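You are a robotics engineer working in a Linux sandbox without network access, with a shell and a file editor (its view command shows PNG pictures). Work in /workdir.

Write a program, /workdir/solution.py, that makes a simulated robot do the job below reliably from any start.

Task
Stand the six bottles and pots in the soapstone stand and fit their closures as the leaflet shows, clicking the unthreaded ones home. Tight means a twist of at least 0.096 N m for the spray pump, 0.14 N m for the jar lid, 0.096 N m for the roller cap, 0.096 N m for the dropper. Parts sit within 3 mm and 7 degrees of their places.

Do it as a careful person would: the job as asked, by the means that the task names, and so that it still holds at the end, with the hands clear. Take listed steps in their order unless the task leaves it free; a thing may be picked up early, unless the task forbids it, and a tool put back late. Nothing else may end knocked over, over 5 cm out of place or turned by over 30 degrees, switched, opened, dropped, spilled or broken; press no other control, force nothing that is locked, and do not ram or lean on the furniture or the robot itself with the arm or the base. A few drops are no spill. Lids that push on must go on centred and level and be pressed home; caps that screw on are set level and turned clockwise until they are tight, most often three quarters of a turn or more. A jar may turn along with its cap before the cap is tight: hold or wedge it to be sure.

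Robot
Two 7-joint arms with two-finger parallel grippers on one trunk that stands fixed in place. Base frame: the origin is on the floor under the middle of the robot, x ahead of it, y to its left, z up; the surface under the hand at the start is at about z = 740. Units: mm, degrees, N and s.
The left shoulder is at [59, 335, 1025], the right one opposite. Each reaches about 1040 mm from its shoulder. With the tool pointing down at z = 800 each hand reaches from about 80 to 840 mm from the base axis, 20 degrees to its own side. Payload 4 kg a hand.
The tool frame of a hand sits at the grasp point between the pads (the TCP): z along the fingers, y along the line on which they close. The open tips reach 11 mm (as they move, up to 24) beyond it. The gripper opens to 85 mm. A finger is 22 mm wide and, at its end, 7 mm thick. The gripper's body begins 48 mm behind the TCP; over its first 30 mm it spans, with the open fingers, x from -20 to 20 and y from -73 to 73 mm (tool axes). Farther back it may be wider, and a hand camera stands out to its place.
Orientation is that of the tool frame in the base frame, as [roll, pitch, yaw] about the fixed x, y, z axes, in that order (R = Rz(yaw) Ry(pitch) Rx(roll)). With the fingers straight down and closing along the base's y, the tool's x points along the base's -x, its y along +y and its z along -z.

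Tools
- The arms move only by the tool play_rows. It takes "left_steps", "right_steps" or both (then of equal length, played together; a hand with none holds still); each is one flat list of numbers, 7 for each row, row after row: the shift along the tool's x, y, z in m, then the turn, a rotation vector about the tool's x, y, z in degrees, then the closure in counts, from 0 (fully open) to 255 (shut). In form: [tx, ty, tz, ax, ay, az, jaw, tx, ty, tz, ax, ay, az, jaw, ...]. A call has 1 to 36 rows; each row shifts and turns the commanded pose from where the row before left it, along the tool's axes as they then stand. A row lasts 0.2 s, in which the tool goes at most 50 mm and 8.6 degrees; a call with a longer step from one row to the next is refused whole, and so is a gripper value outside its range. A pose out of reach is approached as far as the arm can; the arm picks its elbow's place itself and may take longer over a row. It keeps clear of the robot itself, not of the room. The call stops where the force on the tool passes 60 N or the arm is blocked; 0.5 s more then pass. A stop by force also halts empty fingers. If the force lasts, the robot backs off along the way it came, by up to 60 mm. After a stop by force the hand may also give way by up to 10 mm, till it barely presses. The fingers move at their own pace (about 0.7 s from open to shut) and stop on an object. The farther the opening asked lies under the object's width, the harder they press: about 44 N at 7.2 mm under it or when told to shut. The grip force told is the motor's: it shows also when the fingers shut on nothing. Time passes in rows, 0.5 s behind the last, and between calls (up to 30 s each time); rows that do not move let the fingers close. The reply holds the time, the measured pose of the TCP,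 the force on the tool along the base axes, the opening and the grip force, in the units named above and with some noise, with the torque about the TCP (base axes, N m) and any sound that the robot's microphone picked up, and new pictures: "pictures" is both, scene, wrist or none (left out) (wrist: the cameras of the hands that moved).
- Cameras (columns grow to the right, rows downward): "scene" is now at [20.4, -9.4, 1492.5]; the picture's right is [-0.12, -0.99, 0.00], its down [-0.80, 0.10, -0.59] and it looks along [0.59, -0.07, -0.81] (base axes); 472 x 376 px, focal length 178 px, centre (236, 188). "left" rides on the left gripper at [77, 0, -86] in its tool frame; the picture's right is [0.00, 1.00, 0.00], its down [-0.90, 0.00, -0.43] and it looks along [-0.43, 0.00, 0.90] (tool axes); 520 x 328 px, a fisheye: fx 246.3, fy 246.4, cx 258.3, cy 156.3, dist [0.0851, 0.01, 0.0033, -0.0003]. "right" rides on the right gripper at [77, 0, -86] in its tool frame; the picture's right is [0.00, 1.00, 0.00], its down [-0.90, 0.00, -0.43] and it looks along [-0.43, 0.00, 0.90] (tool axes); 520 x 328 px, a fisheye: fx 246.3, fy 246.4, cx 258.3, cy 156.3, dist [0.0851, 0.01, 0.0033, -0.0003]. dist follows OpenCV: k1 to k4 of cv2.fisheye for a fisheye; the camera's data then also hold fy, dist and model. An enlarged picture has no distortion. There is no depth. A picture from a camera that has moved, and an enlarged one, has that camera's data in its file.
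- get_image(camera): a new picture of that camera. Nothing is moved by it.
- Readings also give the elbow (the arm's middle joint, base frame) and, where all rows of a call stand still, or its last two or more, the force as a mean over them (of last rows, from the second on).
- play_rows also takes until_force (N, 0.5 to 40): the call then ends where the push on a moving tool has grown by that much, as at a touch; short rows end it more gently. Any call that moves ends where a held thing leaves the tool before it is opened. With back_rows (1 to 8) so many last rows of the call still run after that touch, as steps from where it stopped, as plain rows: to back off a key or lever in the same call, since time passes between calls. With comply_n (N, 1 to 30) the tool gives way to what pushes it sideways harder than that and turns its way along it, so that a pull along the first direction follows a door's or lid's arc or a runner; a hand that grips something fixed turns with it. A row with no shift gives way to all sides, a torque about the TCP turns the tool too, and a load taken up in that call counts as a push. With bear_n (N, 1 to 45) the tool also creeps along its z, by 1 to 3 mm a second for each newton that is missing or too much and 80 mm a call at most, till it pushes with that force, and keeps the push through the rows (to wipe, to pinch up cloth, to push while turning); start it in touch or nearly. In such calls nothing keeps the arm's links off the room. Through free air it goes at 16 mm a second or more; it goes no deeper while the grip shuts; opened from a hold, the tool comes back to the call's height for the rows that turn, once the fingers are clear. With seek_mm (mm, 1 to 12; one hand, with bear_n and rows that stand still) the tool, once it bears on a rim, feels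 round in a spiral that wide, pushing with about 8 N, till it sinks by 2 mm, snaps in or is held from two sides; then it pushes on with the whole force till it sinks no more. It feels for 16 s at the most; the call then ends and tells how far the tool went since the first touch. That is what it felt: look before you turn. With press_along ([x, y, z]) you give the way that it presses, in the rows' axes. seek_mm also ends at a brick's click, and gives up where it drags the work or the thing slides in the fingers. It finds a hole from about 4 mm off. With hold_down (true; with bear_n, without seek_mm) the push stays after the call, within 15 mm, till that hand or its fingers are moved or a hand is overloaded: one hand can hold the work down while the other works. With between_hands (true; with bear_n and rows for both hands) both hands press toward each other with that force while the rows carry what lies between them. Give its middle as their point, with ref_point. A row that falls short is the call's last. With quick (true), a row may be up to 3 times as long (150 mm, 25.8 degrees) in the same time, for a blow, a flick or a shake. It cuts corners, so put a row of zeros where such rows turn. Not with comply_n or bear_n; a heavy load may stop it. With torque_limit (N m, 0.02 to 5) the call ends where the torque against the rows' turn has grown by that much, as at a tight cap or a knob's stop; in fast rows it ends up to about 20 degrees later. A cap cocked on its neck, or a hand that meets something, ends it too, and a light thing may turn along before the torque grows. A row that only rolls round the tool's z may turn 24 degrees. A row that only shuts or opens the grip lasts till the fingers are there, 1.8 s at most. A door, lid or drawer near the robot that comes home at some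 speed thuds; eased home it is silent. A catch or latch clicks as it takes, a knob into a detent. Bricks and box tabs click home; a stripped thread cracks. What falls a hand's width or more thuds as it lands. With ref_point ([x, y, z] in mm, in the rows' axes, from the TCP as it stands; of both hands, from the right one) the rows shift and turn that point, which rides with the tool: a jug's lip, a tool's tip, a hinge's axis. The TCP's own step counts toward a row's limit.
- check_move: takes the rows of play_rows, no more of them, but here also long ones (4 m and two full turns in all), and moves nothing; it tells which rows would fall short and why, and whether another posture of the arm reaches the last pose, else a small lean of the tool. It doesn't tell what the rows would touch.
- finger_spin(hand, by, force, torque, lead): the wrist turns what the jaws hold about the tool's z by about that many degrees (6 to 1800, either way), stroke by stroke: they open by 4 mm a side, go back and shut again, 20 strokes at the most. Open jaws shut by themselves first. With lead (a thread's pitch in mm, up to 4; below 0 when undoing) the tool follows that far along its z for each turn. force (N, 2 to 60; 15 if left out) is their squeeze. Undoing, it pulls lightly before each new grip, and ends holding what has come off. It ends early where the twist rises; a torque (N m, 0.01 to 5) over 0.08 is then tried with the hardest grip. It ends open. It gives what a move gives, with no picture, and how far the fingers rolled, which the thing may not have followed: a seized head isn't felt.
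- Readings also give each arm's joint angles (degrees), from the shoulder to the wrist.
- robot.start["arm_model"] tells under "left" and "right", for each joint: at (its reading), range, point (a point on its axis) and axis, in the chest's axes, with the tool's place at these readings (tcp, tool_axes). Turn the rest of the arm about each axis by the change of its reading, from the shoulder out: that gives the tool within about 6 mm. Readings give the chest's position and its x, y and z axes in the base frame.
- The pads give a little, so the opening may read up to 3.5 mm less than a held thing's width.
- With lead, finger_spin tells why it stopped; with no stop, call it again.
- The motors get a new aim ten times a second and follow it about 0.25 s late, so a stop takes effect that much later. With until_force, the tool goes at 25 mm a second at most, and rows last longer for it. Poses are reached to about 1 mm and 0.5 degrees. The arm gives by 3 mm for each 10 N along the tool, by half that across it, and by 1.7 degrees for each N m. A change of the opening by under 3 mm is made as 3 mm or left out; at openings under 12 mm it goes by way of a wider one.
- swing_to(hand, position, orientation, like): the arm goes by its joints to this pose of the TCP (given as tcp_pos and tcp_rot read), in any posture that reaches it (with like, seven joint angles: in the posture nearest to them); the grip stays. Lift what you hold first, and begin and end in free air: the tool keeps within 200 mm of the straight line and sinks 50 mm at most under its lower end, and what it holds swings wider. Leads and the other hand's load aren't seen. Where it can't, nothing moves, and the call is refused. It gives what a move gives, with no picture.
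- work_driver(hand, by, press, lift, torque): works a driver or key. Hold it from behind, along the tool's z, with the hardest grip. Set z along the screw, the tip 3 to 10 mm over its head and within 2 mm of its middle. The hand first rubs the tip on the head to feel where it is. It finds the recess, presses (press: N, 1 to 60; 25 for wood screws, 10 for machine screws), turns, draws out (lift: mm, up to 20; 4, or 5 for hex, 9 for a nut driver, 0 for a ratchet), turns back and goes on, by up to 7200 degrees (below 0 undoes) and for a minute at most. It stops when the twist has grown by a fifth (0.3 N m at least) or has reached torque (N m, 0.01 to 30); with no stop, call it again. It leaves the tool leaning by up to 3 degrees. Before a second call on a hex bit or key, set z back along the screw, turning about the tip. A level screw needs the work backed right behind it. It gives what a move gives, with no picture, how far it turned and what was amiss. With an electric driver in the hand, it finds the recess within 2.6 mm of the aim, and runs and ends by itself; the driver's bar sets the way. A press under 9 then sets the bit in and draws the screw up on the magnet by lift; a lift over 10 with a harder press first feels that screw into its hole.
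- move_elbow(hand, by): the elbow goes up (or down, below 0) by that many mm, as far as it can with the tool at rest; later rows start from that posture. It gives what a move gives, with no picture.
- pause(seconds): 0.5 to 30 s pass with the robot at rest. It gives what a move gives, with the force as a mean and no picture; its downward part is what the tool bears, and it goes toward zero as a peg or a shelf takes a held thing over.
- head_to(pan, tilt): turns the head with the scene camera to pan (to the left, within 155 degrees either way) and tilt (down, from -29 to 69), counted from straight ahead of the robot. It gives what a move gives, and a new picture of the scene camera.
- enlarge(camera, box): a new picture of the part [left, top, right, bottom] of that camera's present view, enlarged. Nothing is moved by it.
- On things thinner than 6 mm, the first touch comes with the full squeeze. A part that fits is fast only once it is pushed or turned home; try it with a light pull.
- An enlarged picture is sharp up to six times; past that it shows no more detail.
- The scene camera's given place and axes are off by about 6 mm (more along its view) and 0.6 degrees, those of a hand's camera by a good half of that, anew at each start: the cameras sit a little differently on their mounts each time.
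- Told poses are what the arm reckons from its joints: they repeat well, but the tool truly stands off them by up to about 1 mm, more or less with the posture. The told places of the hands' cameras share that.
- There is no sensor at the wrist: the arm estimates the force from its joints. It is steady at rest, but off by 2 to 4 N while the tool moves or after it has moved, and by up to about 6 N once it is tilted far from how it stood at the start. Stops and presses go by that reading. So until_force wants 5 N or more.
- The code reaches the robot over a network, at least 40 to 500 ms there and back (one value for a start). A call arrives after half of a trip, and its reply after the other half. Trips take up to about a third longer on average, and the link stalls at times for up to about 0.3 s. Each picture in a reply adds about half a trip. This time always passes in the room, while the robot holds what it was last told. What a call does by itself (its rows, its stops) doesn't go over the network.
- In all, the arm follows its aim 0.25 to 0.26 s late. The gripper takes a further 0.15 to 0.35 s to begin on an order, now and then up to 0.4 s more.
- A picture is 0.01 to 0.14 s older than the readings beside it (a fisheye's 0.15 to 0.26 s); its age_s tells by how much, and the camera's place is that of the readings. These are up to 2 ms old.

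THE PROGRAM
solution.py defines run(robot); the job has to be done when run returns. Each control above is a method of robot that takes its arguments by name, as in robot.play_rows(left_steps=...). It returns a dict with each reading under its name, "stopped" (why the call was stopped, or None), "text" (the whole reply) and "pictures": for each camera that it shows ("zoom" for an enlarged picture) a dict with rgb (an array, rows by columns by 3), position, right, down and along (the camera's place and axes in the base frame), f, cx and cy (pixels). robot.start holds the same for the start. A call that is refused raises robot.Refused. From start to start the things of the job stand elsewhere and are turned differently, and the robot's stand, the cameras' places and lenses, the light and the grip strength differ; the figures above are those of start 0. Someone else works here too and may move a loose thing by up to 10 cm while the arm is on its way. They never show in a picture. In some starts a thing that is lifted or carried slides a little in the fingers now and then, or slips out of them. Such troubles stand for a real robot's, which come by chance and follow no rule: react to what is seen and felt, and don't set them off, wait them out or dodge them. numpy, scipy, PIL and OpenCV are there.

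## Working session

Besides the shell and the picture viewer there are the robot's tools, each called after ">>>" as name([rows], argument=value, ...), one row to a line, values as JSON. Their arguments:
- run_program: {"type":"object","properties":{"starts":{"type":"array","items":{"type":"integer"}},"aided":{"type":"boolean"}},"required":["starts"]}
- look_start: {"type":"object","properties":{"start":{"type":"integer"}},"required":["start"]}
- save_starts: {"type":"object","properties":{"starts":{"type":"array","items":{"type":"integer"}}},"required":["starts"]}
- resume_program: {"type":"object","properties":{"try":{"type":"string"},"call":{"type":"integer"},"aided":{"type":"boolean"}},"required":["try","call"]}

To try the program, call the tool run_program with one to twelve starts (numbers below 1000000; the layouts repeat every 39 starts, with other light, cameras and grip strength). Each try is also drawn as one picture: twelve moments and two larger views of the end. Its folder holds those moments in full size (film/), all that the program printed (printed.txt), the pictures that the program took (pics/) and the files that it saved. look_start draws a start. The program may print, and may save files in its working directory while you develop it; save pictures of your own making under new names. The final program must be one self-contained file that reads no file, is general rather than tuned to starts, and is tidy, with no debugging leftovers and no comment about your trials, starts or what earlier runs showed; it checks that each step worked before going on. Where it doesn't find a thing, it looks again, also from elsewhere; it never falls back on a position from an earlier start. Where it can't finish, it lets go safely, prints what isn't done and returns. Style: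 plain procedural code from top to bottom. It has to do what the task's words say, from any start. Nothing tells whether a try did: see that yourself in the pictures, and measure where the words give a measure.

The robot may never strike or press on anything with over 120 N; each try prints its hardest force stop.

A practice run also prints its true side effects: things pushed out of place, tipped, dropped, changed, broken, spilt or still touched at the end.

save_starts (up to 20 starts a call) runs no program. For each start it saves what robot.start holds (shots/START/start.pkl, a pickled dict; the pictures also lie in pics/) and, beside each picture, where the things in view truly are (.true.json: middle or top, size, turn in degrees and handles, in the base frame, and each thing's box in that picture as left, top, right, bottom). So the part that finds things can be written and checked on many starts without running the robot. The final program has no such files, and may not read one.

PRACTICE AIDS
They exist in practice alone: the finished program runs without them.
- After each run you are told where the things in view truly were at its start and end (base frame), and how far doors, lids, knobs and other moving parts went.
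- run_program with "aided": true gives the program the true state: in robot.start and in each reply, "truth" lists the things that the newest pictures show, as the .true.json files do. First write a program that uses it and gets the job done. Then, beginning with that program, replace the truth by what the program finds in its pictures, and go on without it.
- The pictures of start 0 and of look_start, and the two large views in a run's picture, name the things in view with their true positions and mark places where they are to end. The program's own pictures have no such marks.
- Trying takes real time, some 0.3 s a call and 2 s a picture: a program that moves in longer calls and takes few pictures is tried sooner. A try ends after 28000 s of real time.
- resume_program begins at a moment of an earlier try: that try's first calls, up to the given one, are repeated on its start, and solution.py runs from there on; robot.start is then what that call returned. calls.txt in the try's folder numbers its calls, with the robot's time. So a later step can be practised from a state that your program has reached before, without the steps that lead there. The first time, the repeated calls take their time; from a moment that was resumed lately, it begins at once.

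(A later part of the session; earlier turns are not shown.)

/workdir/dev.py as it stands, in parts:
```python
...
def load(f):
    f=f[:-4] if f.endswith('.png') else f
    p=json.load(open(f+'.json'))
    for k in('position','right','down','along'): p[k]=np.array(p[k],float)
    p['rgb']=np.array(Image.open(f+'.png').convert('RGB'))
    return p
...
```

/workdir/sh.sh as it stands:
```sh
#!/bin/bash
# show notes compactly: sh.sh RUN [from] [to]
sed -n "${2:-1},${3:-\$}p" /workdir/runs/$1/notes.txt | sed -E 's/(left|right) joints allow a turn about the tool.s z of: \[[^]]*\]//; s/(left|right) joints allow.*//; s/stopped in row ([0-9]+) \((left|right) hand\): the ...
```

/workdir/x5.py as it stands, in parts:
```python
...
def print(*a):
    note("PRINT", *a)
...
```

```bash
cd /workdir; cat src/a_kin.py src/b_shapes.py
```

```text
import itertools

import cv2
import numpy as np
from scipy import ndimage, optimize
from scipy.spatial.transform import Rotation

HANDS = ("left", "right")
UP = np.array([0.0, 0.0, 1.0])
TABLE = 740.0
BACK = 45.0    # how far from a grip the hand comes and goes along its fingers
ARM_GIVE = np.array([0.15, 0.15, 0.3])   # mm for each newton along the tool's axes
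REST = {"left": [250, 325, 1190], "right": [280, -540, 1080]}
LINK = {}      # the robot, and whether it has lately heard a click
NOW = {}       # its newest readings
ARMS = {}      # joint axes of each arm
CAMERAS = {}   # lens, mount and measured correction of each hand's camera
ROOM = {}      # table, walls, boards and what else stays where it is
POSES = {}     # where each loose thing was last seen
LAST = {}      # near where each lost thing was last known
SNAGS = []     # tool poses at which a grip went wrong
HELD = {}      # hand: (part, its pose in the tool frame)
TAKEN = {}     # hand: where that part was picked up
DONE = []      # parts that are in their places
RECENT = []    # the views whose colours are kept at hand
JAWS = {}      # hand: opening asked for


class Setback(Exception):
    """A step did not go as planned."""


def unit(v):
    v = np.asarray(v, float)
    return v / np.maximum(np.linalg.norm(v, axis=-1, keepdims=True), 1e-12)


def turn(vector):
    """Rotation matrix of a rotation vector in degrees."""
    return Rotation.from_rotvec(np.asarray(vector, float), degrees=True).as_matrix()


def frame(rotation, position):
    pose = np.eye(4)
    pose[:3, :3] = rotation
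    pose[:3, 3] = position
    return pose


def shifted(pose, shift):
    return frame(pose[:3, :3], pose[:3, 3] + shift)


def placed(pose, points):
    return np.asarray(points, float) @ pose[:3, :3].T + pose[:3, 3]


def inverse(pose):
    return frame(pose[:3, :3].T, -pose[:3, :3].T @ pose[:3, 3])


def angle_between(a, b):
    return float(np.degrees(np.arccos(np.clip(unit(a) @ unit(b), -1, 1))))


def turn_between(a, b):
    return Rotation.from_matrix(a[:3, :3].T @ b[:3, :3]).as_rotvec(degrees=True)


def hand_down(yaw, lean=0.0):
    """Fingers down, camera toward the heading yaw; a positive lean raises the camera's side."""
    return turn([0, 0, yaw]) @ turn([0, -lean, 0]) @ np.diag([1.0, -1.0, -1.0])


def learn_arms(start):
    chest = np.array(start["chest position"], float)
    axes = np.array(start["chest axes"], float)
    for hand in HANDS:
        model = start["arm_model"][hand]
        ARMS[hand] = {"at": np.array(model["at"], float), "range": np.array(model["range"], float),
                      "point": np.array(model["point"]) @ axes + chest,
                      "axis": unit(np.array(model["axis"]) @ axes),
                      "tcp": np.array(model["tcp"]) @ axes + chest,
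                      "tool": (np.array(model["tool_axes"]) @ axes).T}


def forward(hand, joints):
    """Joint points, joint axes, TCP and tool axes for a batch of joint readings."""
    arm = ARMS[hand]
    count = len(joints)
    rotation = np.tile(np.eye(3), (count, 1, 1))
    shift = np.zeros((count, 3))
    points, axes = np.zeros((count, 7, 3)), np.zeros((count, 7, 3))
    change = np.radians(joints - arm["at"])
    for i in range(7):
        x, y, z = arm["axis"][i]
        cross = np.array([[0, -z, y], [z, 0, -x], [-y, x, 0]])
        points[:, i] = rotation @ arm["point"][i] + shift
        axes[:, i] = rotation @ arm["axis"][i]
        angle = change[:, i, None, None]
        rotation = rotation @ (np.eye(3) + np.sin(angle) * cross + (1 - np.cos(angle)) * (cross @ cross))
        shift = points[:, i] - rotation @ arm["point"][i]
    return points, axes, rotation @ arm["tcp"] + shift, rotation @ arm["tool"]


def solve_joints(hand, poses, joints, rounds=12, free=np.ones(7)):
    """Least-change joint angles for a batch of tool poses, and what each misses by."""
    joints = np.array(joints, float)
    for _ in range(rounds):
        points, axes, tcp, tool = forward(hand, joints)
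        twist = Rotation.from_matrix(poses[:, :3, :3] @ tool.transpose(0, 2, 1)).as_rotvec()
        error = np.concatenate([(poses[:, :3, 3] - tcp) / 300, twist], axis=1)
        miss = 300 * np.linalg.norm(error, axis=1)
        if miss.max() < 0.2:
            break
        jacobian = np.concatenate([np.cross(axes, tcp[:, None] - points) / 300, axes], axis=2) * free[:, None]
        gram = jacobian.transpose(0, 2, 1) @ jacobian + 1e-3 * np.eye(6)
        step = (jacobian @ np.linalg.solve(gram, error[..., None]))[..., 0]
        joints += np.degrees(step / np.maximum(1, np.abs(step).max(axis=1, keepdims=True) / 0.6))
        joints[:, 3] = np.maximum(joints[:, 3], 3)
    return joints, miss


def postures(hand, poses, swivel):
    """Elbow-up joint angles for a batch of tool poses, once for each way that the wrist can bend."""
    arm = ARMS[hand]
    upper, lower, end = np.linalg.norm(np.diff([*arm["point"][[1, 3, 5]], arm["tcp"]], axis=0), axis=1)
    wrist = poses[:, :3, 3] - poses[:, :3, 2] * end
    out = wrist - arm["point"][1]
    span = np.linalg.norm(out, axis=1)
    bend = np.arccos(np.clip((span ** 2 - upper ** 2 - lower ** 2) / (2 * upper * lower), -0.9, 0.99))
    ahead, aside = (lower * np.sin(bend) * part(np.radians(swivel)) for part in (np.cos, np.sin))
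    along = upper + lower * np.cos(bend)
    joints = np.zeros((len(poses), 7))
    joints[:, 1] = np.arccos(np.clip(out[:, 2] / np.hypot(along, ahead), -1, 1)) - np.arctan2(ahead, along)
    outward = along * np.sin(joints[:, 1]) + ahead * np.cos(joints[:, 1])
    joints[:, 0] = np.arctan2(out[:, 1], out[:, 0]) + np.arctan2(aside, outward)
    joints[:, 2], joints[:, 3] = np.radians(swivel), bend
    joints = np.degrees(joints)
    joints[:, [0, 2]] *= np.sign(arm["axis"][0, 2])
    axes, _, tool = forward(hand, joints)[1:]
    basis = np.stack([np.cross(axes[:, 5], axes[:, 4]), axes[:, 5], axes[:, 4]], axis=2)
    rest = basis.transpose(0, 2, 1) @ poses[:, :3, :3] @ tool.transpose(0, 2, 1) @ basis
    joints[:, 4:] = np.degrees([np.arctan2(rest[:, 1, 2], rest[:, 0, 2]), np.arccos(np.clip(rest[:, 2, 2], -1, 1)),
                                np.arctan2(rest[:, 2, 1], -rest[:, 2, 0])]).T
    joints, miss = solve_joints(hand, poses, joints, 5, np.array([1.0, 1, 0, 1, 1, 1, 1]))
    both = np.array([joints, joints * [1, 1, 1, 1, 1, -1, 1] + [0, 0, 0, 0, 180, 0, 180]])
    both = (both + 180) % 360 - 180
    return both, np.where(miss < 1, joint_room(hand, both), -1)


def joint_room(hand, joints):
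    """Degrees left to the nearest joint limit."""
    low, high = ARMS[hand]["range"].T
    return np.minimum(joints - low, high - joints).min(axis=-1)


def tool_poses(hand, joints):
    tcp, tool = forward(hand, joints)[2:]
    poses = np.tile(np.eye(4), (len(joints), 1, 1))
    poses[:, :3, :3], poses[:, :3, 3] = tool, tcp
    return poses


def bottle(half, shoulder, neck, height):
    """Outline of a square bottle as rings (height, half width, corner radius)."""
    corner = 0.48 * half
    return [(0, half - 2, corner - 1), (2, half, corner), (shoulder - 4.5, half, corner),
            (shoulder - 1.3, half - 1.4, corner), (shoulder, neck, neck), (height, neck, neck)]


def lathed(*profile):
    """Outline of a round thing from (height, radius) pairs."""
    return [(z, r, r) for z, r in profile]


PARTS = {
    "almond oil bottle": dict(rings=bottle(16, 54.5, 8.6, 68), mouth=(68, 6)),
    "roller bottle": dict(rings=bottle(13, 59.5, 8.1, 72), mouth=(72, 6)),
    "rose water bottle": dict(rings=bottle(18, 72.5, 8.6, 86), mouth=(86, 6)),
    "powder shaker": dict(rings=bottle(21, 51, 16.7, 62), mouth=(62, 14.3)),
    "kohl pot": dict(rings=bottle(15, 32, 7.7, 40), mouth=(40, 4.1)),
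    "cream jar": dict(rings=bottle(24, 23.7, 21.2, 34), mouth=(34, 18)),
    "spray pump": dict(rings=lathed((0, 1.5), (54, 1.5), (59, 4.3), (62, 4.3), (62, 13), (77.3, 13), (79.5, 11),
                                    (79.5, 10), (85, 10), (86, 9), (86, 2), (94, 2))),
    "spray nozzle": dict(rings=lathed((0, 7.5), (12.5, 7.5), (14, 6.2)), mouth=(0, 3)),
    "spray cap": dict(rings=lathed((0, 13), (24, 13), (26, 11.3)), mouth=(0, 11)),
    "roller ball insert": dict(rings=lathed((0, 4.3), (1.5, 5.7), (7, 5.7), (7, 8.5), (9.5, 8.5), (9.5, 7.25),
                                            (16.5, 7.25), (18.3, 5.5), (18.3, 4.2), (20, 3), (21, 0.8))),
    "roller cap": dict(rings=lathed((0, 11.8), (28.3, 11.8), (30, 10.3)), mouth=(0, 10)),
    "dropper": dict(rings=lathed((0, 1.5), (10, 3.2), (46, 3.2), (46, 12.4), (62, 12.4), (64, 10.5), (64, 8),
                                 (66, 8), (68, 6.3), (82, 7), (88.5, 5), (90, 3))),
    "inner disc": dict(rings=lathed((0, 17), (3, 18), (3, 20.5), (5, 20.5), (5, 5.8), (13, 5.8), (14, 5))),
    "jar lid": dict(rings=lathed((0, 25), (22, 25), (24, 23.3)), mouth=(0, 22.5)),
    "kohl stick": dict(rings=lathed((0, 1.1), (2, 1.5), (20, 1.5), (24, 3.6), (28, 3.6), (28, 7.2), (41, 7.2),
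                                    (44.5, 4), (49.5, 5), (55, 0.3))),
    "sifter": dict(rings=lathed((0, 13), (1.5, 14), (6, 14), (6, 17), (13, 17), (14, 16.2))),
    "shaker cap": dict(rings=lathed((0, 21), (20, 21), (22, 19.4)), mouth=(0, 18)),
}
SLEEVES = {"long sleeve": (78, 8.8, 4.7), "middle sleeve": (62, 8.6, 4), "short sleeve": (32, 8, 4),
           "ring": (10, 10.2, 6.2)}
PARTS.update({name: dict(rings=lathed((0, radius), (high, radius)), mouth=(high, bore))
              for name, (high, radius, bore) in SLEEVES.items()})

# A colour is a stretch between two tints, taken against the stand's, and a tolerance.
WHITE = (0.01, 0.07, 0.06, -0.02, 0.05)
GOLD = (0.08, -0.62, 0.3, -1.0, 0.1)
WOOD = (0.12, -0.2, 0.22, -0.36, 0.06)
COLOURS = {"almond oil bottle": (0.45, -0.3, 0.6, -0.9, 0.08), "roller bottle": (-0.12, 0.45, -0.45, 0.85, 0.15),
           "rose water bottle": (0.4, 0.18, 0.62, 0.28, 0.08), "powder shaker": (0.17, -0.7, 0.4, -1.8, 0.12),
           "kohl pot": (0, 0.1, 0.04, 0.03, 0.12), "cream jar": (0.02, 0.05, 0.07, -0.15, 0.05), "spray pump": WHITE,
           "spray nozzle": (0.85, 0.36, 1.35, 0.65, 0.13), "spray cap": (0.17, 0.13, 0.25, 0.09, 0.05),
           "roller ball insert": WHITE, "roller cap": (-0.08, 0.1, 0.08, -0.02, 0.06), "dropper": (0, 0.1, 0.04, 0.03, 0.12),
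           "inner disc": (-0.22, -0.15, -0.36, -0.27, 0.06), "jar lid": GOLD, "kohl stick": GOLD, "sifter": WHITE,
           "shaker cap": (0.42, -0.3, 0.75, -0.9, 0.09), "label": (0.03, -0.08, 0.14, -0.22, 0.07),
           **dict.fromkeys(SLEEVES, WOOD)}
LABELLED = ("almond oil bottle", "roller bottle", "rose water bottle", "powder shaker", "kohl pot")
DARK = ("kohl pot", "dropper")
MIRRORING = ("roller cap",)
SLEEVED = {"spray pump": "long sleeve", "dropper": "middle sleeve", "kohl stick": "short sleeve", "roller ball insert": "ring"}
POCKETS = {"almond oil bottle": (82, 38), "roller bottle": (0, 38), "rose water bottle": (-82, 38),
           "powder shaker": (82, -30), "kohl pot": (0, -30), "cream jar": (-82, -30)}
# Stretches along its axis by which each part may be gripped.
GRIPS = {"almond oil bottle": [(2, 50), (56, 68)], "roller bottle": [(2, 55), (61, 72)],
         "rose water bottle": [(2, 68), (74, 86)], "powder shaker": [(2, 46), (53, 62)],
         "kohl pot": [(2, 27), (33, 40)], "cream jar": [(2, 19), (25, 34)], "spray pump": [(62, 77)],
         "spray nozzle": [(0, 12.5)], "spray cap": [(0, 24)], "roller ball insert": [(7, 16.5)],
         "roller cap": [(0, 28)], "dropper": [(46, 62)], "inner disc": [(6.3, 13), (1, 5)], "jar lid": [(0, 22)],
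         "kohl stick": [(28, 41)], "sifter": [(6, 13)], "shaker cap": [(0, 20)]}
# In the leaflet's order: what each closure goes on, its height on that when home, and its twist in N m if threaded.
SEATS = {"spray pump": ("rose water bottle", 11, 0.096), "spray nozzle": ("spray pump", 87, 0),
         "spray cap": ("spray pump", 79, 0), "roller ball insert": ("roller bottle", 65, 0),
         "roller cap": ("roller bottle", 61, 0.096), "dropper": ("almond oil bottle", 9, 0.096),
         "inner disc": ("cream jar", 30, 0), "jar lid": ("cream jar", 25, 0.14), "kohl stick": ("kohl pot", 12, 0),
         "sifter": ("powder shaker", 56, 0), "shaker cap": ("powder shaker", 51.5, 0)}
STAND = {"half": (125, 70), "high": 23, "depth": 13}
BOARD = {"half": (150, 140), "high": 10, "rim": 4}
LEAFLET = {"half": 210, "high": 310, "lean": 12}


def prism(pose, half_x, half_y, low, high, corner=0.0):
    """A rounded box along a pose's z, as one row: axes, centre, half sizes, corner radius."""
    centre = placed(pose, [0, 0, (low + high) / 2])
    return np.r_[pose[:3, :3].ravel(), centre, half_x, half_y, (high - low) / 2, corner]


def prism_distance(points, prisms):
    """Signed distances of points (..., n, 3) from prisms (..., 16)."""
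    axes = prisms[..., :9].reshape(prisms.shape[:-1] + (3, 3))
    local = np.abs((points - prisms[..., None, 9:12]) @ axes) - prisms[..., None, 12:15]
    corner = prisms[..., None, 15]
    x, y, z = local[..., 0] + corner, local[..., 1] + corner, local[..., 2]
    side = np.hypot(np.maximum(x, 0), np.maximum(y, 0)) + np.minimum(np.maximum(x, y), 0) - corner
    return np.hypot(np.maximum(side, 0), np.maximum(z, 0)) + np.minimum(np.maximum(side, z), 0)


def blocked(points, directions, prisms, margin=0.0):
    """Which rays from points along directions run into one of the prisms."""
    if len(prisms) == 0:
        return np.zeros(len(points), bool)
    axes, half = prisms[:, :9].reshape(-1, 3, 3), prisms[:, None, 12:15] + margin
    start, way = (points - prisms[:, None, 9:12]) @ axes, directions @ axes + 1e-9
    ends = (-half - start) / way, (half - start) / way
    near, far = np.minimum(*ends).max(axis=2), np.maximum(*ends).min(axis=2)
    radius = (np.linalg.norm(prisms[:, 12:14] - prisms[:, 15:], axis=1) + prisms[:, 15] + margin)[:, None]
    start, way = start[..., :2], way[..., :2]
    speed = (way * way).sum(axis=2) + 1e-12
    middle = -(start * way).sum(axis=2) / speed
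    spread = middle ** 2 - ((start * start).sum(axis=2) - radius ** 2) / speed
    chord = np.sqrt(np.maximum(spread, 0))
    near, far = np.maximum(np.maximum(near, middle - chord), 0), np.minimum(np.minimum(far, middle + chord), 1)
    return ((spread > 0) & (far > near)).any(axis=0)


def part_prisms(name, pose):
    if name == "stand":
        return [prism(pose, *STAND["half"], -STAND["high"], 0)]
    stack = []
    rings = PARTS[name]["rings"]
    for below, above in zip(rings[:-1], rings[1:]):
        _, half, corner = max(below, above, key=lambda ring: ring[1])
        if above[0] - below[0] < 0.1:
            continue
        if stack and abs(stack[-1][2] - half) < 1.7:
            stack[-1][1:] = [above[0], *max(stack[-1][2:], [half, corner])]
        else:
            stack.append([below[0], above[0], half, corner])
    return [prism(pose, half, half, low, high, corner) for low, high, half, corner in stack]


def ring_points(rings):
    """Points round each ring, the outward directions there and the length that each point stands for."""
    rings = np.array(rings, float)
    flat, corner = (rings[:, 1] - rings[:, 2])[:, None, None], rings[:, 2, None, None]
    square = flat.max() > 0
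    bends = np.radians(np.linspace(0, 90, 6) if square else np.arange(0, 90, 7.5))
    outward, offsets = np.c_[np.cos(bends), np.sin(bends)], np.ones((len(bends), 2))
    if square:
        outward = np.r_[outward, np.tile([0, 1], (6, 1))]
        offsets = np.r_[offsets, np.c_[np.linspace(1, -1, 8)[1:-1], np.ones(6)]]
    quarters = [turn([0, 0, 90 * k])[:2, :2].T for k in range(4)]
    outward, offsets = (np.concatenate([rows @ quarter for quarter in quarters]) for rows in (outward, offsets))
    level = np.broadcast_to(rings[:, 0, None, None], (len(rings), len(outward), 1))
    points = np.concatenate([flat * offsets + corner * outward, level], axis=2)
    lengths = np.linalg.norm(np.roll(points, 1, axis=1) - np.roll(points, -1, axis=1), axis=2) / 2
    return points, np.c_[outward, np.zeros(len(outward))], lengths


def prepare_shape(shape):
    """Add to a shape the surface points and normals that drawing and fitting it need."""
    rings = np.array(shape["rings"], float)
    points, outward, lengths = ring_points(rings)
    rise = np.diff(points, axis=0)
    sides = unit(outward * rise[..., 2:] - UP * (rise * outward).sum(axis=2, keepdims=True))
    cap = np.broadcast_to(UP, (1,) + outward.shape)
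    shape.update(rings=rings, points=points, outward=outward, lengths=lengths, height=rings[-1, 0],
                 normals=np.concatenate([-cap, sides, cap]), radius=rings[:, 1].max(),
                 square=bool((rings[:, 1] > rings[:, 2]).any()))
    fine = np.arange(0.25, shape["height"], 0.5)
    shape["middle"] = UP * np.average(fine, weights=np.interp(fine, rings[:, 0], rings[:, 1]) ** 2)
    below, above = shape["normals"][:-1], shape["normals"][1:]
    shape["folds"] = np.degrees(np.arctan2(above[..., 2], (above * outward).sum(axis=2))
                                - np.arctan2(below[..., 2], (below * outward).sum(axis=2)))
    hull = cv2.convexHull(np.r_[rings[:, [1, 0]], rings[:, [1, 0]] * [-1, 1]].astype(np.float32))[:, 0]
    shape["rests"] = [float(np.degrees(np.arctan2(run[1], run[0]))) for at, run in zip(hull, np.roll(hull, -1, axis=0) - hull)
                      if run[1] >= 0 and run @ run > 30 and 0.15 < (shape["middle"][1:] - at) @ run / (run @ run) < 0.9]
    shape["extent"] = np.linalg.norm(points - shape["middle"], axis=2).max()
    levels = np.linspace(0.03, 0.97, 14) * shape["height"]
    slices = np.stack([levels] + [np.interp(levels, rings[:, 0], rings[:, k]) for k in (1, 2)], axis=1)
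    shape["skin"] = np.concatenate([points[:, ::4], ring_points(slices)[0][:, ::4]]).reshape(-1, 3)
    shape["core"] = np.array([prism(np.eye(4), half - 0.3, half - 0.3, a[0] + 0.2, b[0] - 0.2, corner - 0.3)
                              for a, b in zip(rings[:-1], rings[1:]) if b[0] - a[0] > 0.5
                              for half, corner in [min(a[1:], b[1:], key=lambda ring: ring[0])]])


def tip_reach(opening):
    """How far the fingertips stand out beyond the TCP at an opening."""
    return np.sqrt(57.5 ** 2 - (opening / 2 - 5.7) ** 2) - 33


def box_points(pose, half_x, half_y, low, high):
    steps = np.linspace(-1, 1, 6)
    grid = np.stack(np.meshgrid(steps, steps, steps), axis=-1).reshape(-1, 3)
    shell = grid[np.abs(grid).max(axis=1) == 1]
    return placed(pose, shell * [half_x, half_y, (high - low) / 2] + [0, 0, (low + high) / 2])


def link_box(start, end, half_x, half_y):
    """A finger link between two points (y, z) of the tool frame."""
    run = np.subtract(end, start)
    rotation = turn([np.degrees(np.arctan2(-run[0], run[1])), 0, 0])
    return frame(rotation, [0, *start]), half_x, half_y, -half_y, np.linalg.norm(run) + half_y


def gripper_boxes(opening):
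    """The hand in its tool frame as boxes; the first four are the fingers' ends."""
    tip, gap = tip_reach(opening), opening / 2
    swing = np.radians(43) * (1 - opening / 85.3)
    knuckle = np.array([30.6 + 31.8 * np.cos(swing - 0.13), -83.5 + 31.8 * np.sin(swing - 0.13)])
    boxes = []
    for half_x, near, far, low, high in ((11, 0, 7.3, -38, 0), (7, 7, 14, -38, -4), (12, 1, 20, -52, -37)):
        boxes += [(frame(np.eye(3), [0, side * (gap + (near + far) / 2), tip]), half_x, (far - near) / 2, low, high)
                  for side in (1, -1)]
    for side in (np.array([1, 1]), np.array([-1, 1])):
        boxes.append(link_box(knuckle * side, [gap + 25.5, tip - 51] * side, 15, 7))
        boxes.append(link_box([13.2, -77.5] * side, [gap + 7.5, tip - 44.5] * side, 19.5, 6.5))
        boxes.append((frame(np.eye(3), [0, 22 * side[0], 0]), 16, 22, -98, -47))
    for yaw in (0, 45, 90, 135):
        boxes.append((frame(turn([0, 0, yaw]), [0, 0, 0]), 37, 15, -150, -97))
    boxes.append((frame(np.eye(3), [-44, 0, 0]), 12, 17, -122, -78))
    boxes.append((frame(turn([0, -25.4, 0]), [81, 0, -99]), 14, 14, -14, 14))
    boxes.append((frame(np.eye(3), [52, 0, 0]), 18, 6, -128, -100))
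    boxes += [(frame(np.eye(3), [57, y, 0]), 23, 24, -164, -136) for y in (-23, 23)]
    return boxes


def nearest(poses, clusters, prisms, far=30.0):
    """Least distance, up to far, between prisms and each cluster of points carried by each pose."""
    gaps = np.full((len(poses), len(clusters)), far)
    centres = clusters.mean(axis=1)
    radii = np.linalg.norm(clusters - centres[:, None], axis=2).max(axis=1)
    reach = (np.linalg.norm(centres, axis=1) + radii).max()
    prisms = prisms[prism_distance(poses[:, :3, 3], prisms).min(axis=1) < reach + far]
    if len(prisms):
        middles = (centres @ poses[:, :3, :3].transpose(0, 2, 1) + poses[:, None, :3, 3]).reshape(-1, 3)
        rough = prism_distance(middles, prisms).reshape(len(prisms), len(poses), -1) - radii
        which, pose, cluster = np.nonzero(rough < far)
        for at in range(0, len(which), 2000):
            w, p, c = which[at:at + 2000], pose[at:at + 2000], cluster[at:at + 2000]
            points = clusters[c] @ poses[p, :3, :3].transpose(0, 2, 1) + poses[p, None, :3, 3]
            np.minimum.at(gaps, (p, c), prism_distance(points, prisms[w]).min(axis=1))
    return gaps


def hand_points(opening):
    return np.array([box_points(*box) for box in gripper_boxes(opening)])


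def arm_balls(hand, joints):
    """Centres of a chain of balls that fills the arm from the shoulder to the gripper."""
    points = forward(hand, np.asarray(joints, float))[0]
    corners = points[:, [1, 3, 5, 6]]
    return np.concatenate([corners[:, i, None] + np.linspace(0, 1, count)[:, None] *
                           (corners[:, i + 1] - corners[:, i])[:, None] for i, count in enumerate((9, 9, 6))], axis=1)
```

```bash
cd /workdir; W=190 ./sh.sh 016_start15 | grep -v "^[0-9]* [0-9]*s v[0-9]* \(inspect\|last look\|arrive\)" | head -70
```

```text
14 30s v4 plan roller bottle l c2.1 w26 pl13 pick20 put20 tipz20 None
22 46s v5 grip roller bottle 26.00 26.00 19.80 (1.80 0.10 -0.10)
25 48s v6 hold roller bottle 0.35 0.35 [0.12 -0.01 -0.13] [0.05 0.12 -0.04] 26.00
26 49s v6 REFUSED [25.9 28.5 -6.9 112.8 31.5 46.9 56.8] [36.71 50.38 0.51 66.91 -22.57 58.33 -96.93]
27 64s v6 ROWS [44.5 51.1 17. 67. -36.5 62.5 -88.8] None
30 66s v7 hold roller bottle 0.42 0.42 [-0.46 -0.56 -0.12] [-0.29 -0.5 0.1 ] 26.00
30 66s v7 seat roller bottle (0.88 0.42) [-0.51 -0.72 0.33] [0. 0. -0.06]
32 72s v7 down [-0.28 0.33 0.62] [-2.4 2.2 0.1] 26.00 False
44 88s v10 seated roller bottle 0.70 (0.48 0.39 0.23) 0.16
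56 101s v14 plan cream jar l c4.8 w42 pl13 pick10 put10 tipz24 None
62 112s v15 grip cream jar 42.40 41.20 17.00 (-2.00 1.50 3.00)
65 114s v16 hold cream jar 0.64 0.64 [-0.24 0.09 0.18] [0.01 -0.57 -0.01] 41.20
68 120s v17 hold cream jar 0.50 0.50 [-0.55 -0.42 0.77] [-0.19 0.79 0.01] 41.20
68 120s v17 seat cream jar (0.73 0.22) [-0.17 -0.44 0.12] [-0. 0. -0.04]
71 127s v17 down [0.37 0.13 -1.32] [-3.1 0. 0.9] 41.20 False
84 142s v20 seated cream jar 0.62 (1.85 -0.44 0.58) -89.43
96 158s v24 plan roller ball insert None
96 158s v24 plan roller ball insert nudge l [-21. 8. 0.] lean 0
102 174s v24 nudged roller ball insert [-20.67 7.52 0. ] [-21.65 11.06 -0.22]
116 194s v28 plan roller ball insert l c5.3 w17 pl13 pick10 put10 tipz13
122 208s v29 grip roller ball insert 17.00 16.40 20.00 (0.50 1.20 -0.10)
125 210s v30 hold roller ball insert 0.27 0.27 [-0.55 -0.36 -0.18] [-0.01 0.33 0.02] 16.40
130 216s v31 hold roller ball insert 0.34 0.34 [-0.12 -0.08 0.07] [-0. 0.1 0.01] 16.40
132 220s v31 put down True [0.26 0.29 -0.09]
146 236s v35 plan roller ball insert l c12.3 w17 pl13 pick50 put50 tipz8 None
153 252s v36 grip roller ball insert 17.00 14.40 3.00 (-2.50 1.70 1.30)
155 254s v36 SETBACK roller ball insert the roller ball insert has slipped out
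155 254s v36 PRINT Setback: the roller ball insert has slipped out.
174 286s v41 hunt roller ball insert None (<[434. -26.7 761.2] t99.3> <[475.7 -32.7 773.5] t100.1>)
295 413s v95 hunt roller ball insert 35 (<[790.3 59.3 740. ] t0.0> <[551. -608.9 750. ] t100.1>)
411 564s v145 hunt roller ball insert -35 <[285.4 339.8 750. ] t100.1> ()
523 690s v197 hunt roller ball insert 0 (<[789.1 -304.6 749.9] t100.1>)
535 722s v201 SETBACK roller ball insert the roller ball insert is nowhere to be seen
535 722s v201 PRINT Setback: the roller ball insert is nowhere to be seen.
551 745s v206 hunt roller ball insert None ()
645 830s v252 hunt roller ball insert 35 (<[470.5 -758.9 744.4] t63.0> <[521.3 -607.8 744.4] t63.0>)
755 966s v302 hunt roller ball insert -35 <[287.3 340.2 750. ] t100.1> ()
867 1096s v354 hunt roller ball insert 0 (<[795.3 -304.4 750.1] t100.1> <[537.4 -605.7 750. ] t100.1>)
879 1131s v358 SETBACK roller ball insert the roller ball insert is nowhere to be seen
879 1131s v358 PRINT Setback: the roller ball insert is nowhere to be seen.
895 1157s v363 hunt roller ball insert None (<[515.1 -35.4 767.8] t63.0>)
1001 1260s v413 hunt roller ball insert 35 (<[521.3 -608. 744.4] t63.0> <[470.9 -759.6 744.4] t63.0> <[790.5 59.4 740. ] t0.0>)
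1127 1414s v467 hunt roller ball insert -35 <[277.3 342.8 744.4] t63.0> ()
1239 1545s v519 hunt roller ball insert 0 (<[789.6 -304.5 749.9] t100.1>)
1251 1584s v523 SETBACK roller ball insert the roller ball insert is nowhere to be seen
1251 1584s v523 PRINT Setback: the roller ball insert is nowhere to be seen.
1267 1609s v528 hunt roller ball insert None ()
1361 1694s v574 hunt roller ball insert 35 (<[551.9 -606.3 744.4] t63.0> <[483.1 -747.6 750. ] t100.1> <[788. 70.2 750. ] t100.1>)
1483 1845s v628 hunt roller ball insert -35 <[287.6 340.2 750. ] t100.1> ()
1595 1971s v680 hunt roller ball insert 0 (<[795.1 -304.2 750. ] t100.1>)
1607 2008s v684 SETBACK roller ball insert the roller ball insert is nowhere to be seen
1607 2008s v684 PRINT Setback: the roller ball insert is nowhere to be seen.
1623 2034s v688 plan inner disc l c6.3 w12 pl13 pick3 put40 tipz11
1624 2037s v688 heard: thud
1629 2043s v689 grip inner disc 11.60 12.00 18.30 (2.70 1.50 -0.30)
1632 2045s v690 hold inner disc 0.42 0.42 [0.03 0.04 -0.13] [-0. 0.23 -0. ] 12.00
1638 2055s v691 hold inner disc 0.43 0.43 [0.46 0.04 0.07] [-0.01 0.23 -0. ] 12.00
1640 2059s v691 put down True [0.27 -0.61 1.62]
1654 2077s v695 plan inner disc l c6.4 w12 pl13 pick0 put0 tipz6 None
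1660 2086s v696 grip inner disc 11.60 12.00 19.00 (-0.50 1.30 -0.30)
1663 2088s v697 hold inner disc 0.58 0.58 [0.3 -0.13 -0.13] [-0.02 0.06 -0. ] 12.00
1666 2094s v698 hold inner disc 0.61 0.61 [-0.7 0.31 -0.15] [0.03 0.3 -0. ] 12.00
1666 2094s v698 seat inner disc (0.56 0.42) [0.06 -0.56 -0.01] [-0.01 -0.02 -0. ]
1668 2098s v698 down [0.07 0.02 1.42] [1.7 2.9 -0.5] 12.00 False
1669 2099s v698 press 9 [0.1 0. 0. ] [-1.5 5.5 9. ] False left_mean force: [-0.65, 4.75, 6.46] / right_mean force: [1.37, -1.43, -0.56] / 
1670 2100s v698 press 15 [0.1 -0.1 -0.1] [-3.4 6.9 14.2] False left_mean force: [-3.05, 6.65, 13.1] / right_mean force: [1.38, -1.43, -0.56] / 
1672 2107s v698 press 22 [0.4 -0.8 -2.9] [-5.1 7.7 20.1] False left_mean force: [-4.45, 7.05, 18.62] / right_mean force: [1.42, -1.46, -0.57] / 
1673 2108s v698 press 30 [0.4 -0.8 -3. ] [-8.2 10.3 28.9] False left_mean force: [-7.01, 9.43, 26.52] / right_mean force: [1.43, -1.46, -0.57] / 
1674 2110s v698 press 38 [0.4 -0.9 -3. ] [-9.4 12. 37.3] False left_mean force: [-8.67, 11.37, 35.05] / right_mean force: [1.43, -1.48, -0.57] / 
1675 2111s v698 press 45 [0.4 -1. -3.1] [-12.7 14.6 44.9] False left_mean force: [-11.72, 13.83, 42.55] / right_mean force: [1.41, -1.47, -0.55] / 
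```

```bash
cd /workdir; W=150 ./sh.sh 016_start15 | grep -v "^[0-9]* [0-9]*s v[0-9]* \(inspect\|last look\|arrive\|hunt\|PRINT\)" | sed 's/left_mean.*//' | sed -n 52,85p; echo ------; W=150 ./sh.sh 016_start11 | grep -v "^[0-9]* [0-9]*s v[0-9]* \(inspect\|last look\|arrive\|hunt\|PRINT\)" | sed 's/\(left\|right\)_mean.*//' | grep -n -A22 "plan sifter" | head -50; grep -c heard runs/016_start*/notes.txt; grep heard runs/01[2-6]_*/notes.txt | cut -c1-140 | head -30
```

```text
1689 2135s v701 seated inner disc 0.75 (0.24 0.45 0.86) 
1689 2135s v701 upright inner disc right 0.00 0 [23. 48. -0. 67. 0. 65. 7.]
1693 2146s v701 press 9 [0.4 0.1 -0.1] [-0.2 -1.2 7.5] False 
1694 2147s v701 press 15 [0.5 0.2 -0.2] [-3.3 -2.5 15.6] False 
1695 2148s v701 press 22 [0.8 0.4 -0.2] [-5. -2.6 21.2] False 
1696 2149s v701 press 30 [0.9 0.6 -0.3] [-8.5 -3.9 30.4] False 
1697 2150s v701 press 38 [1.1 0.8 -0.4] [-11.2 -5.1 37.9] False 
1698 2151s v701 press 45 [1.1 0.9 -0.5] [-14.4 -6.6 45.8] False 
1699 2153s v701 SETBACK inner disc the right hand did not get there: None
1710 2166s v704 seated inner disc 0.79 (0.57 0.37 0.22) 
1710 2166s v704 upright inner disc right 0.00 0 [23. 48. -0. 67. 0. 65. 87.]
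1714 2176s v704 press 9 [0.3 0.1 -0.1] [-0.4 -2.4 9.1] False 
1715 2178s v704 press 15 [0.3 0.2 -0.1] [-1. -3.2 14.5] False 
1716 2179s v704 press 22 [0.3 0.2 -0.2] [-4. -4.5 22.2] False 
1717 2180s v704 press 30 [0.6 0.5 -0.2] [-6.3 -5.7 29.8] False 
1718 2181s v704 press 38 [1.3 0.6 -0.3] [-8.5 -7.3 38.3] False 
1719 2182s v704 press 45 [1.3 0.7 -0.3] [-10.8 -8.5 44.4] False 
1720 2184s v704 SETBACK inner disc the right hand did not get there: None
1730 2195s v707 seated inner disc 0.78 (0.48 0.38 0.68) 
1730 2195s v707 upright inner disc right 0.00 0 [23. 48. -0. 67. 0. 65. 117.]
1734 2205s v707 press 9 [0.4 0.3 -0.1] [-1.3 -2.2 9.3] False 
1735 2206s v707 press 15 [0.5 0.3 -0.2] [-3. -2.3 15. ] False 
1736 2207s v707 press 22 [0.7 0.4 -0.4] [-6. -3.5 22.8] False 
1737 2208s v707 press 30 [1. 0.5 -0.4] [-9. -4.7 30.7] False 
1738 2210s v707 press 38 [1. 0.5 -0.5] [-11.8 -6.1 37.9] False 
1739 2211s v707 press 45 [1. 0.5 -0.6] [-14.8 -7.4 45.8] False 
1740 2212s v707 SETBACK inner disc the right hand did not get there: None
1751 2224s v710 seated inner disc 0.86 (0.37 0.36 0.80) 
1751 2224s v710 upright inner disc right 0.00 0 [23. 48. -0. 67. 0. 65. 67.]
1755 2234s v710 press 9 [0.2 0.1 -0.1] [-0.3 -1.8 9.1] False 
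1756 2235s v710 press 15 [0.4 0.2 -0.2] [-2.6 -2.8 15.3] False 
1757 2236s v710 press 22 [0.5 0.2 -0.3] [-4.9 -3.8 21.4] False 
1758 2238s v710 press 30 [1. 0.1 -0.5] [-8.4 -5.1 30.8] False 
1759 2239s v710 press 38 [1. 0.2 -0.5] [-9.8 -6.3 37.9] False 
------
94:395 608s v92 plan sifter r c4.8 w34 pl13 pick0 put0 tipz6 None
95-401 617s v93 grip sifter 34.00 33.20 17.30 (1.60 0.70 -0.20)
96-404 619s v94 hold sifter 0.53 0.53 [-0.31 -0.06 -0.06] [0.02 0.11 0. ] 33.20
97-407 624s v95 hold sifter 0.53 0.53 [-0.03 0.13 0.09] [0.01 0.13 -0. ] 33.20
98-407 624s v95 seat sifter (0.78 0.56) [0.13 -0.28 0. ] [-0.01 0.01 0.01]
99-409 628s v95 down [-0.01 0. 1.16] [1.5 -0.2 1.6] 33.20 False
100-410 629s v95 press 9 [0.5 0.3 -0.2] [0.1 -0.8 9.3] False 
101-411 630s v95 press 15 [0.8 0.5 -0.6] [-0.1 -0.7 15.1] False 
102-413 633s v95 heard: snap
103-413 633s v95 press 22 [0.4 0.4 -1.5] [-3.1 -1.4 21.9] True 
104-413 633s v95 pressed [0.32 0.43 -0.34] [-3.1 -1.4 21.9] 33.20 True
105-415 636s v95 SETBACK sifter the right hand did not get there: None
106-425 648s v98 seated sifter 0.64 (0.33 -0.08 0.93) 
107-425 648s v98 upright sifter right 0.00 0 [26. 25. -0. 106. 0. 49. -26.]
108-429 659s v98 press 9 [0.3 0.3 -0.2] [-0.1 -0.2 9.1] False 
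109-430 660s v98 press 15 [0.3 0.4 -0.3] [-1.9 -1.3 15.7] False 
110-431 661s v98 press 22 [0.4 0.5 -0.4] [-3.4 -1.9 22.1] False 
111-432 663s v98 press 30 [0.5 0.4 -0.5] [-4.9 -2. 30.3] False 
112-433 664s v98 press 38 [0.5 0.4 -0.9] [-6.9 -3. 38.7] False 
113-434 665s v98 press 45 [0.5 0.5 -0.9] [-8.2 -3.8 45. ] False 
114-435 666s v98 SETBACK sifter the right hand did not get there: None
115-445 678s v101 seated sifter 0.64 (0.74 0.19 0.21) 
116-445 678s v101 upright sifter right 0.00 0 [26. 25. -0. 106. 0. 49. 23.]
runs/016_start11/notes.txt:3
runs/016_start15/notes.txt:1
runs/016_start4/notes.txt:0
runs/016_start11/notes.txt:313 493s v72    heard: snap
runs/016_start11/notes.txt:413 633s v95    heard: snap
runs/016_start11/notes.txt:413 633s v95   press 22 [ 0.4  0.4 -1.5] [-3.1 -1.4 21.9] True left_mean force: [0.4, -1.07, 2.47] / right_mean f
runs/016_start15/notes.txt:1624 2037s v688    heard: thud
```

```bash
cd /workdir; W=170 ./sh.sh 016_start11 | grep -v "^[0-9]* [0-9]*s v[0-9]* \(inspect\|last look\|arrive\|hunt\|PRINT\)" | sed 's/\(left\|right\)_mean.*//' | awk '$1>=150 && $1<=330' | grep -v "hold \|REFUSED\|ROWS" | head -70; ls runs/016_start11; tail -5 runs/016_start15/calls.txt; sed -n 1666,1677p runs/016_start15/calls.txt | cut -c1-200
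```

```text
161 249s v38 plan kohl stick None
161 249s v38 plan kohl stick nudge r [7. 41. 0.] lean 0
166 267s v38 nudged kohl stick [7.29 41.36 0. ] [7.8 42.81 1.41]
206 317s v51 plan kohl stick None
206 317s v51 plan kohl stick nudge r [-32. -27. 0.] lean 0
211 331s v51 nudged kohl stick [-32.17 -27. 0. ] [-32.92 -28.16 0.91]
224 345s v55 plan kohl stick r c5.4 w14 pl13 pick16 put20 tipz38
230 360s v56 grip kohl stick 14.40 14.80 19.20 (1.50 1.10 1.30)
238 372s v58 put down True [0.24 0.18 0.42]
252 387s v62 plan kohl stick r c10.7 w14 pl13 pick54 put40 tipz32 None
258 399s v63 grip kohl stick 14.40 14.40 19.80 (-1.90 -0.80 2.10)
264 413s v65 seat kohl stick (0.77 0.66) [0.08 0.16 -0. ] [-0. 0. 0.01]
268 417s v66 seat kohl stick (0.81 0.61) [-0.55 0.16 0.05] [0. 0. -0.]
269 422s v66 down [0.74 0.76 1.54] [-2.1 0.2 1.4] 14.40 False
270 423s v66 press 9 [0. 0.6 -0.8] [-2.5 -1.8 10.5] False 
271 424s v66 press 15 [0.3 0.5 -1.8] [-1.6 -2. 13.6] False 
271 424s v66 pressed [1.15 1.27 -0.29] [-1.6 -2. 13.6] 14.40 False
273 428s v66 SETBACK kohl stick the right hand did not get there: None
283 442s v69 seated kohl stick 0.46 (1.30 1.02 0.15) 
283 442s v69 upright kohl stick right 0.00 0 [26. 34. -0. 90. 0. 56. 44.]
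287 453s v69 press 9 [0.4 0.2 -0.3] [-0.8 -0.3 9.3] False 
288 454s v69 press 15 [1.3 0.5 -0.4] [-0.8 -1. 14.8] False 
289 455s v69 press 22 [2.5 1.2 -1.3] [-1.4 -1.2 18.9] False 
290 456s v69 press 30 [2.6 1.3 -1.5] [-2.4 -2.1 29.4] False 
291 458s v69 press 38 [3.1 1.6 -1.4] [-4.5 -3.3 38.1] False 
292 459s v69 press 45 [4.2 2.1 -1.4] [-4.9 -4.4 44.3] False 
293 460s v69 SETBACK kohl stick the right hand did not get there: None
303 475s v72 seated kohl stick 0.49 (0.62 1.24 0.13) 
303 475s v72 upright kohl stick right 0.00 0 [26. 34. -0. 90. 0. 56. -76.]
307 485s v72 press 9 [0.8 0.4 -0.5] [-0.2 -0.9 8.7] False 
308 486s v72 press 15 [1.9 0.7 -0.6] [-1.2 -1.8 14.3] False 
309 488s v72 press 22 [2.6 1.9 -1.2] [-1.9 -2.4 21.2] False 
310 489s v72 press 30 [3.1 2. -1.3] [-4. -3.5 30.2] False 
311 490s v72 press 38 [3.8 1.9 -1.5] [-4.9 -3.7 38.8] False 
312 491s v72 press 45 [5. 2.7 -1.4] [-5.9 -4.1 45. ] False 
313 493s v72 heard: snap
313 493s v72 SETBACK kohl stick the right hand did not get there: None
323 508s v75 seated kohl stick 0.43 (3.38 1.33 9.26) 
calls.txt
checks.pkl
film
film.png
log.pkl
notes.txt
pics
printed.txt
setbacks.txt
solution.py
2236 2919.4 s play_rows
2237 2920.5 s play_rows
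2238 2921.8 s play_rows
2239 2925.6 s play_rows
2240 2930.6 s swing_to
1666 2093.6 s enlarge
1667 2095.4 s play_rows
1668 2097.9 s play_rows
1669 2099.0 s play_rows
1670 2100.2 s play_rows
1671 2105.7 s play_rows
1672 2107.4 s play_rows
1673 2108.5 s play_rows
1674 2109.7 s play_rows
1675 2110.8 s play_rows
1676 2112.9 s play_rows
1677 2114.2 s play_rows
```

```bash
cd /workdir; cat runs/01[2-6]_*/setbacks.txt | grep -i refused | cut -d' ' -f3- | cut -c1-330 | sed -E 's/[0-9]+(\.[0-9]+)?/N/g' | sort | uniq -c | sort -rn | head; grep -h -A1 REFUSED runs/01[5-6]_*/notes.txt | grep -v '^--' | cut -c1-170 | head -30; grep -h refused runs/016_start15/setbacks.txt | head -3 | cut -c1-400; grep -c swing_to runs/016_start*/calls.txt
```

```text
      9 ('swing_to was refused: it found no way there; nothing moved',)
57 99s v13 REFUSED [ -0.5  20.7 -17.2 127.5 -82.8 -27.1  -3.7] [-18.07  19.    -6.74 118.07 -56.56  21.87 -27.39]
58 102s v13 ROWS [ -6.8  18.5   7.2 118.4 -62.4  25.8 -22.5] None
26 49s v6 REFUSED [ 25.9  28.5  -6.9 112.8  31.5  46.9  56.8] [ 36.71  50.38   0.51  66.91 -22.57  58.33 -96.93]
27 64s v6 ROWS [ 44.5  51.1  17.   67.  -36.5  62.5 -88.8] None
28 62s v6 REFUSED [ 28.   22.1   0.7  93.   48.6  41.  -38.4] [ 25.64  30.66  -0.96 100.92  97.87   1.78 -47.99]
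29 71s v6 ROWS [ 24.1  30.6  -2.9 100.7  82.9   2.1 -32.6] None
29 71s v6 REFUSED [ 24.1  30.6  -2.9 100.7  82.9   2.1 -32.6] [ 25.22  39.09   0.01 109.28 146.55 -38.33 -57.43]
30 86s v6 ROWS [-13.4  62.  -66.9 108.1  51.2  46.4  46.7] None
26 49.4 ('swing_to was refused: it found no way there; nothing moved',)
runs/016_start11/calls.txt:180
runs/016_start15/calls.txt:228
runs/016_start4/calls.txt:8
```

```bash
cd /workdir; python3 - <<'E'
import json,pickle
j=json.load(open('shots/0/pics/000_scene.true.json'))
T=j if isinstance(j,list) else j.get('things',j)
for t in (T if isinstance(T,list) else T.items()):
    print(str(t)[:230])
st=pickle.load(open('shots/0/start.pkl','rb'));print(list(st));print(st['text'][:1500])
E
```

```text
{'name': 'soapstone stand', 'centre': [531.0, -63.0, 751.0], 'size': [250.0, 140.0, 23.0], 'yaw': -3.0, 'tilt': 0, 'foot_top_z': [740.0, 763.0], 'box': [220, 173, 251, 218]}
{'name': 'rose water bottle', 'centre': [810.0, 201.0, 758.0], 'size': [36.0, 36.0, 86.0], 'yaw': 101.0, 'tilt': 90, 'foot_top_z': [740.0, 776.0], 'box': [180, 153, 188, 166]}
{'name': 'roller bottle', 'centre': [411.0, 208.0, 753.0], 'size': [26.0, 26.0, 72.0], 'yaw': 146.0, 'tilt': 90, 'foot_top_z': [740.0, 766.0], 'box': [174, 213, 181, 230]}
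{'name': 'almond oil bottle', 'centre': [736.0, -512.0, 784.0], 'size': [32.0, 32.0, 68.0], 'yaw': -90.0, 'tilt': 0, 'foot_top_z': [750.0, 818.0], 'box': [304, 148, 312, 160]}
{'name': 'cream jar', 'centre': [586.0, 332.0, 766.0], 'size': [48.0, 48.0, 34.0], 'yaw': -44.0, 'tilt': 21, 'foot_top_z': [738.0, 794.0], 'box': [148, 186, 161, 198]}
{'name': 'kohl pot', 'centre': [653.0, -353.0, 770.0], 'size': [30.0, 30.0, 40.0], 'yaw': -108.0, 'tilt': 0, 'foot_top_z': [750.0, 790.0], 'box': [281, 165, 287, 173]}
{'name': 'powder shaker', 'centre': [497.0, -544.0, 781.0], 'size': [42.0, 42.0, 62.0], 'yaw': 42.0, 'tilt': 0, 'foot_top_z': [750.0, 812.0], 'box': [323, 180, 337, 194]}
{'name': 'inner disc', 'centre': [630.0, 140.0, 757.0], 'size': [41.0, 41.0, 14.0], 'yaw': 76.0, 'tilt': 0, 'foot_top_z': [750.0, 764.0], 'box': [190, 179, 198, 185]}
{'name': 'spray pump', 'centre': [658.0, 337.0, 752.0], 'size': [26.0, 26.0, 94.0], 'yaw': -75.0, 'tilt': 89, 'foot_top_z': [739.0, 766.0], 'box': [147, 179, 165, 186]}
{'name': 'spray nozzle', 'centre': [557.0, 127.0, 757.0], 'size': [15.0, 15.0, 14.0], 'yaw': -4.0, 'tilt': 0, 'foot_top_z': [750.0, 764.0]}
{'name': 'spray cap', 'centre': [567.0, 75.0, 763.0], 'size': [26.0, 26.0, 26.0], 'yaw': 165.0, 'tilt': 0, 'foot_top_z': [750.0, 776.0], 'box': [203, 186, 209, 193]}
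{'name': 'jar lid', 'centre': [711.0, -145.0, 752.0], 'size': [50.0, 50.0, 24.0], 'yaw': 129.0, 'tilt': 0, 'foot_top_z': [740.0, 764.0], 'box': [240, 162, 249, 171]}
{'name': 'roller ball insert', 'centre': [474.0, 271.0, 758.0], 'size': [17.0, 17.0, 21.0], 'yaw': -108.0, 'tilt': 99, 'foot_top_z': [747.0, 769.0]}
{'name': 'roller cap', 'centre': [472.0, 102.0, 762.0], 'size': [24.0, 24.0, 30.0], 'yaw': 174.0, 'tilt': 90, 'foot_top_z': [750.0, 774.0], 'box': [197, 202, 204, 210]}
{'name': 'dropper', 'centre': [607.0, -616.0, 753.0], 'size': [25.0, 25.0, 90.0], 'yaw': 106.0, 'tilt': 90, 'foot_top_z': [737.0, 768.0], 'box': [326, 167, 338, 179]}
{'name': 'sifter', 'centre': [446.0, -478.0, 747.0], 'size': [34.0, 34.0, 14.0], 'yaw': -147.0, 'tilt': 0, 'foot_top_z': [740.0, 754.0], 'box': [316, 197, 323, 203]}
['stopped', 'text', 'time_s', 'left_tcp_pos', 'left_tcp_rot', 'left_wrist_force', 'left_moment', 'left_gripper_width', 'left_finger_force', 'left_joint angles', 'left_elbow', 'right_tcp_pos', 'right_tcp_rot', 'right_wrist_force', 'right_moment', 'right_gripper_width', 'right_finger_force', 'right_joint angles', 'right_elbow', 'chest position', 'chest axes', 'head pan, tilt', 'pictures', 'arm_model']
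time_s: 0.0
left_tcp_pos: [477.2, 259.1, 1025.0]
left_tcp_rot: [180.0, 0.0, 180.0]
left_wrist_force: [0.0, 0.0, 0.0]
left_moment: [0.0, 0.0, 0.0]
left_gripper_width: 85.3
left_finger_force: 0.1
left_joint angles: [-10.5, 19.4, -27.7, 89.4, 9.3, 73.5, 161.5]
left_elbow: [193.9, 361.2, 1422.8]
right_tcp_pos: [444.7, -116.5, 1046.6]
right_tcp_rot: [180.0, 0.0, 180.0]
right_wrist_force: [0.0, 0.0, 0.0]
right_moment: [0.0, 0.0, 0.0]
right_gripper_width: 85.3
right_finger_force: 0.1
right_joint angles: [6.8, 21.6, -32.3, 83.2, 11.6, 78.5, 140.4]
right_elbow: [210.9, -318.0, 1417.1]
chest position: [0.2, 0.1, 1024.7]
chest axes: [[1.0, 0.0, 0.0], [0.0, 1.0, 0.0], [0.0, 0.0, 1.0]]
head pan, tilt: [-7.0, 53.6]
```

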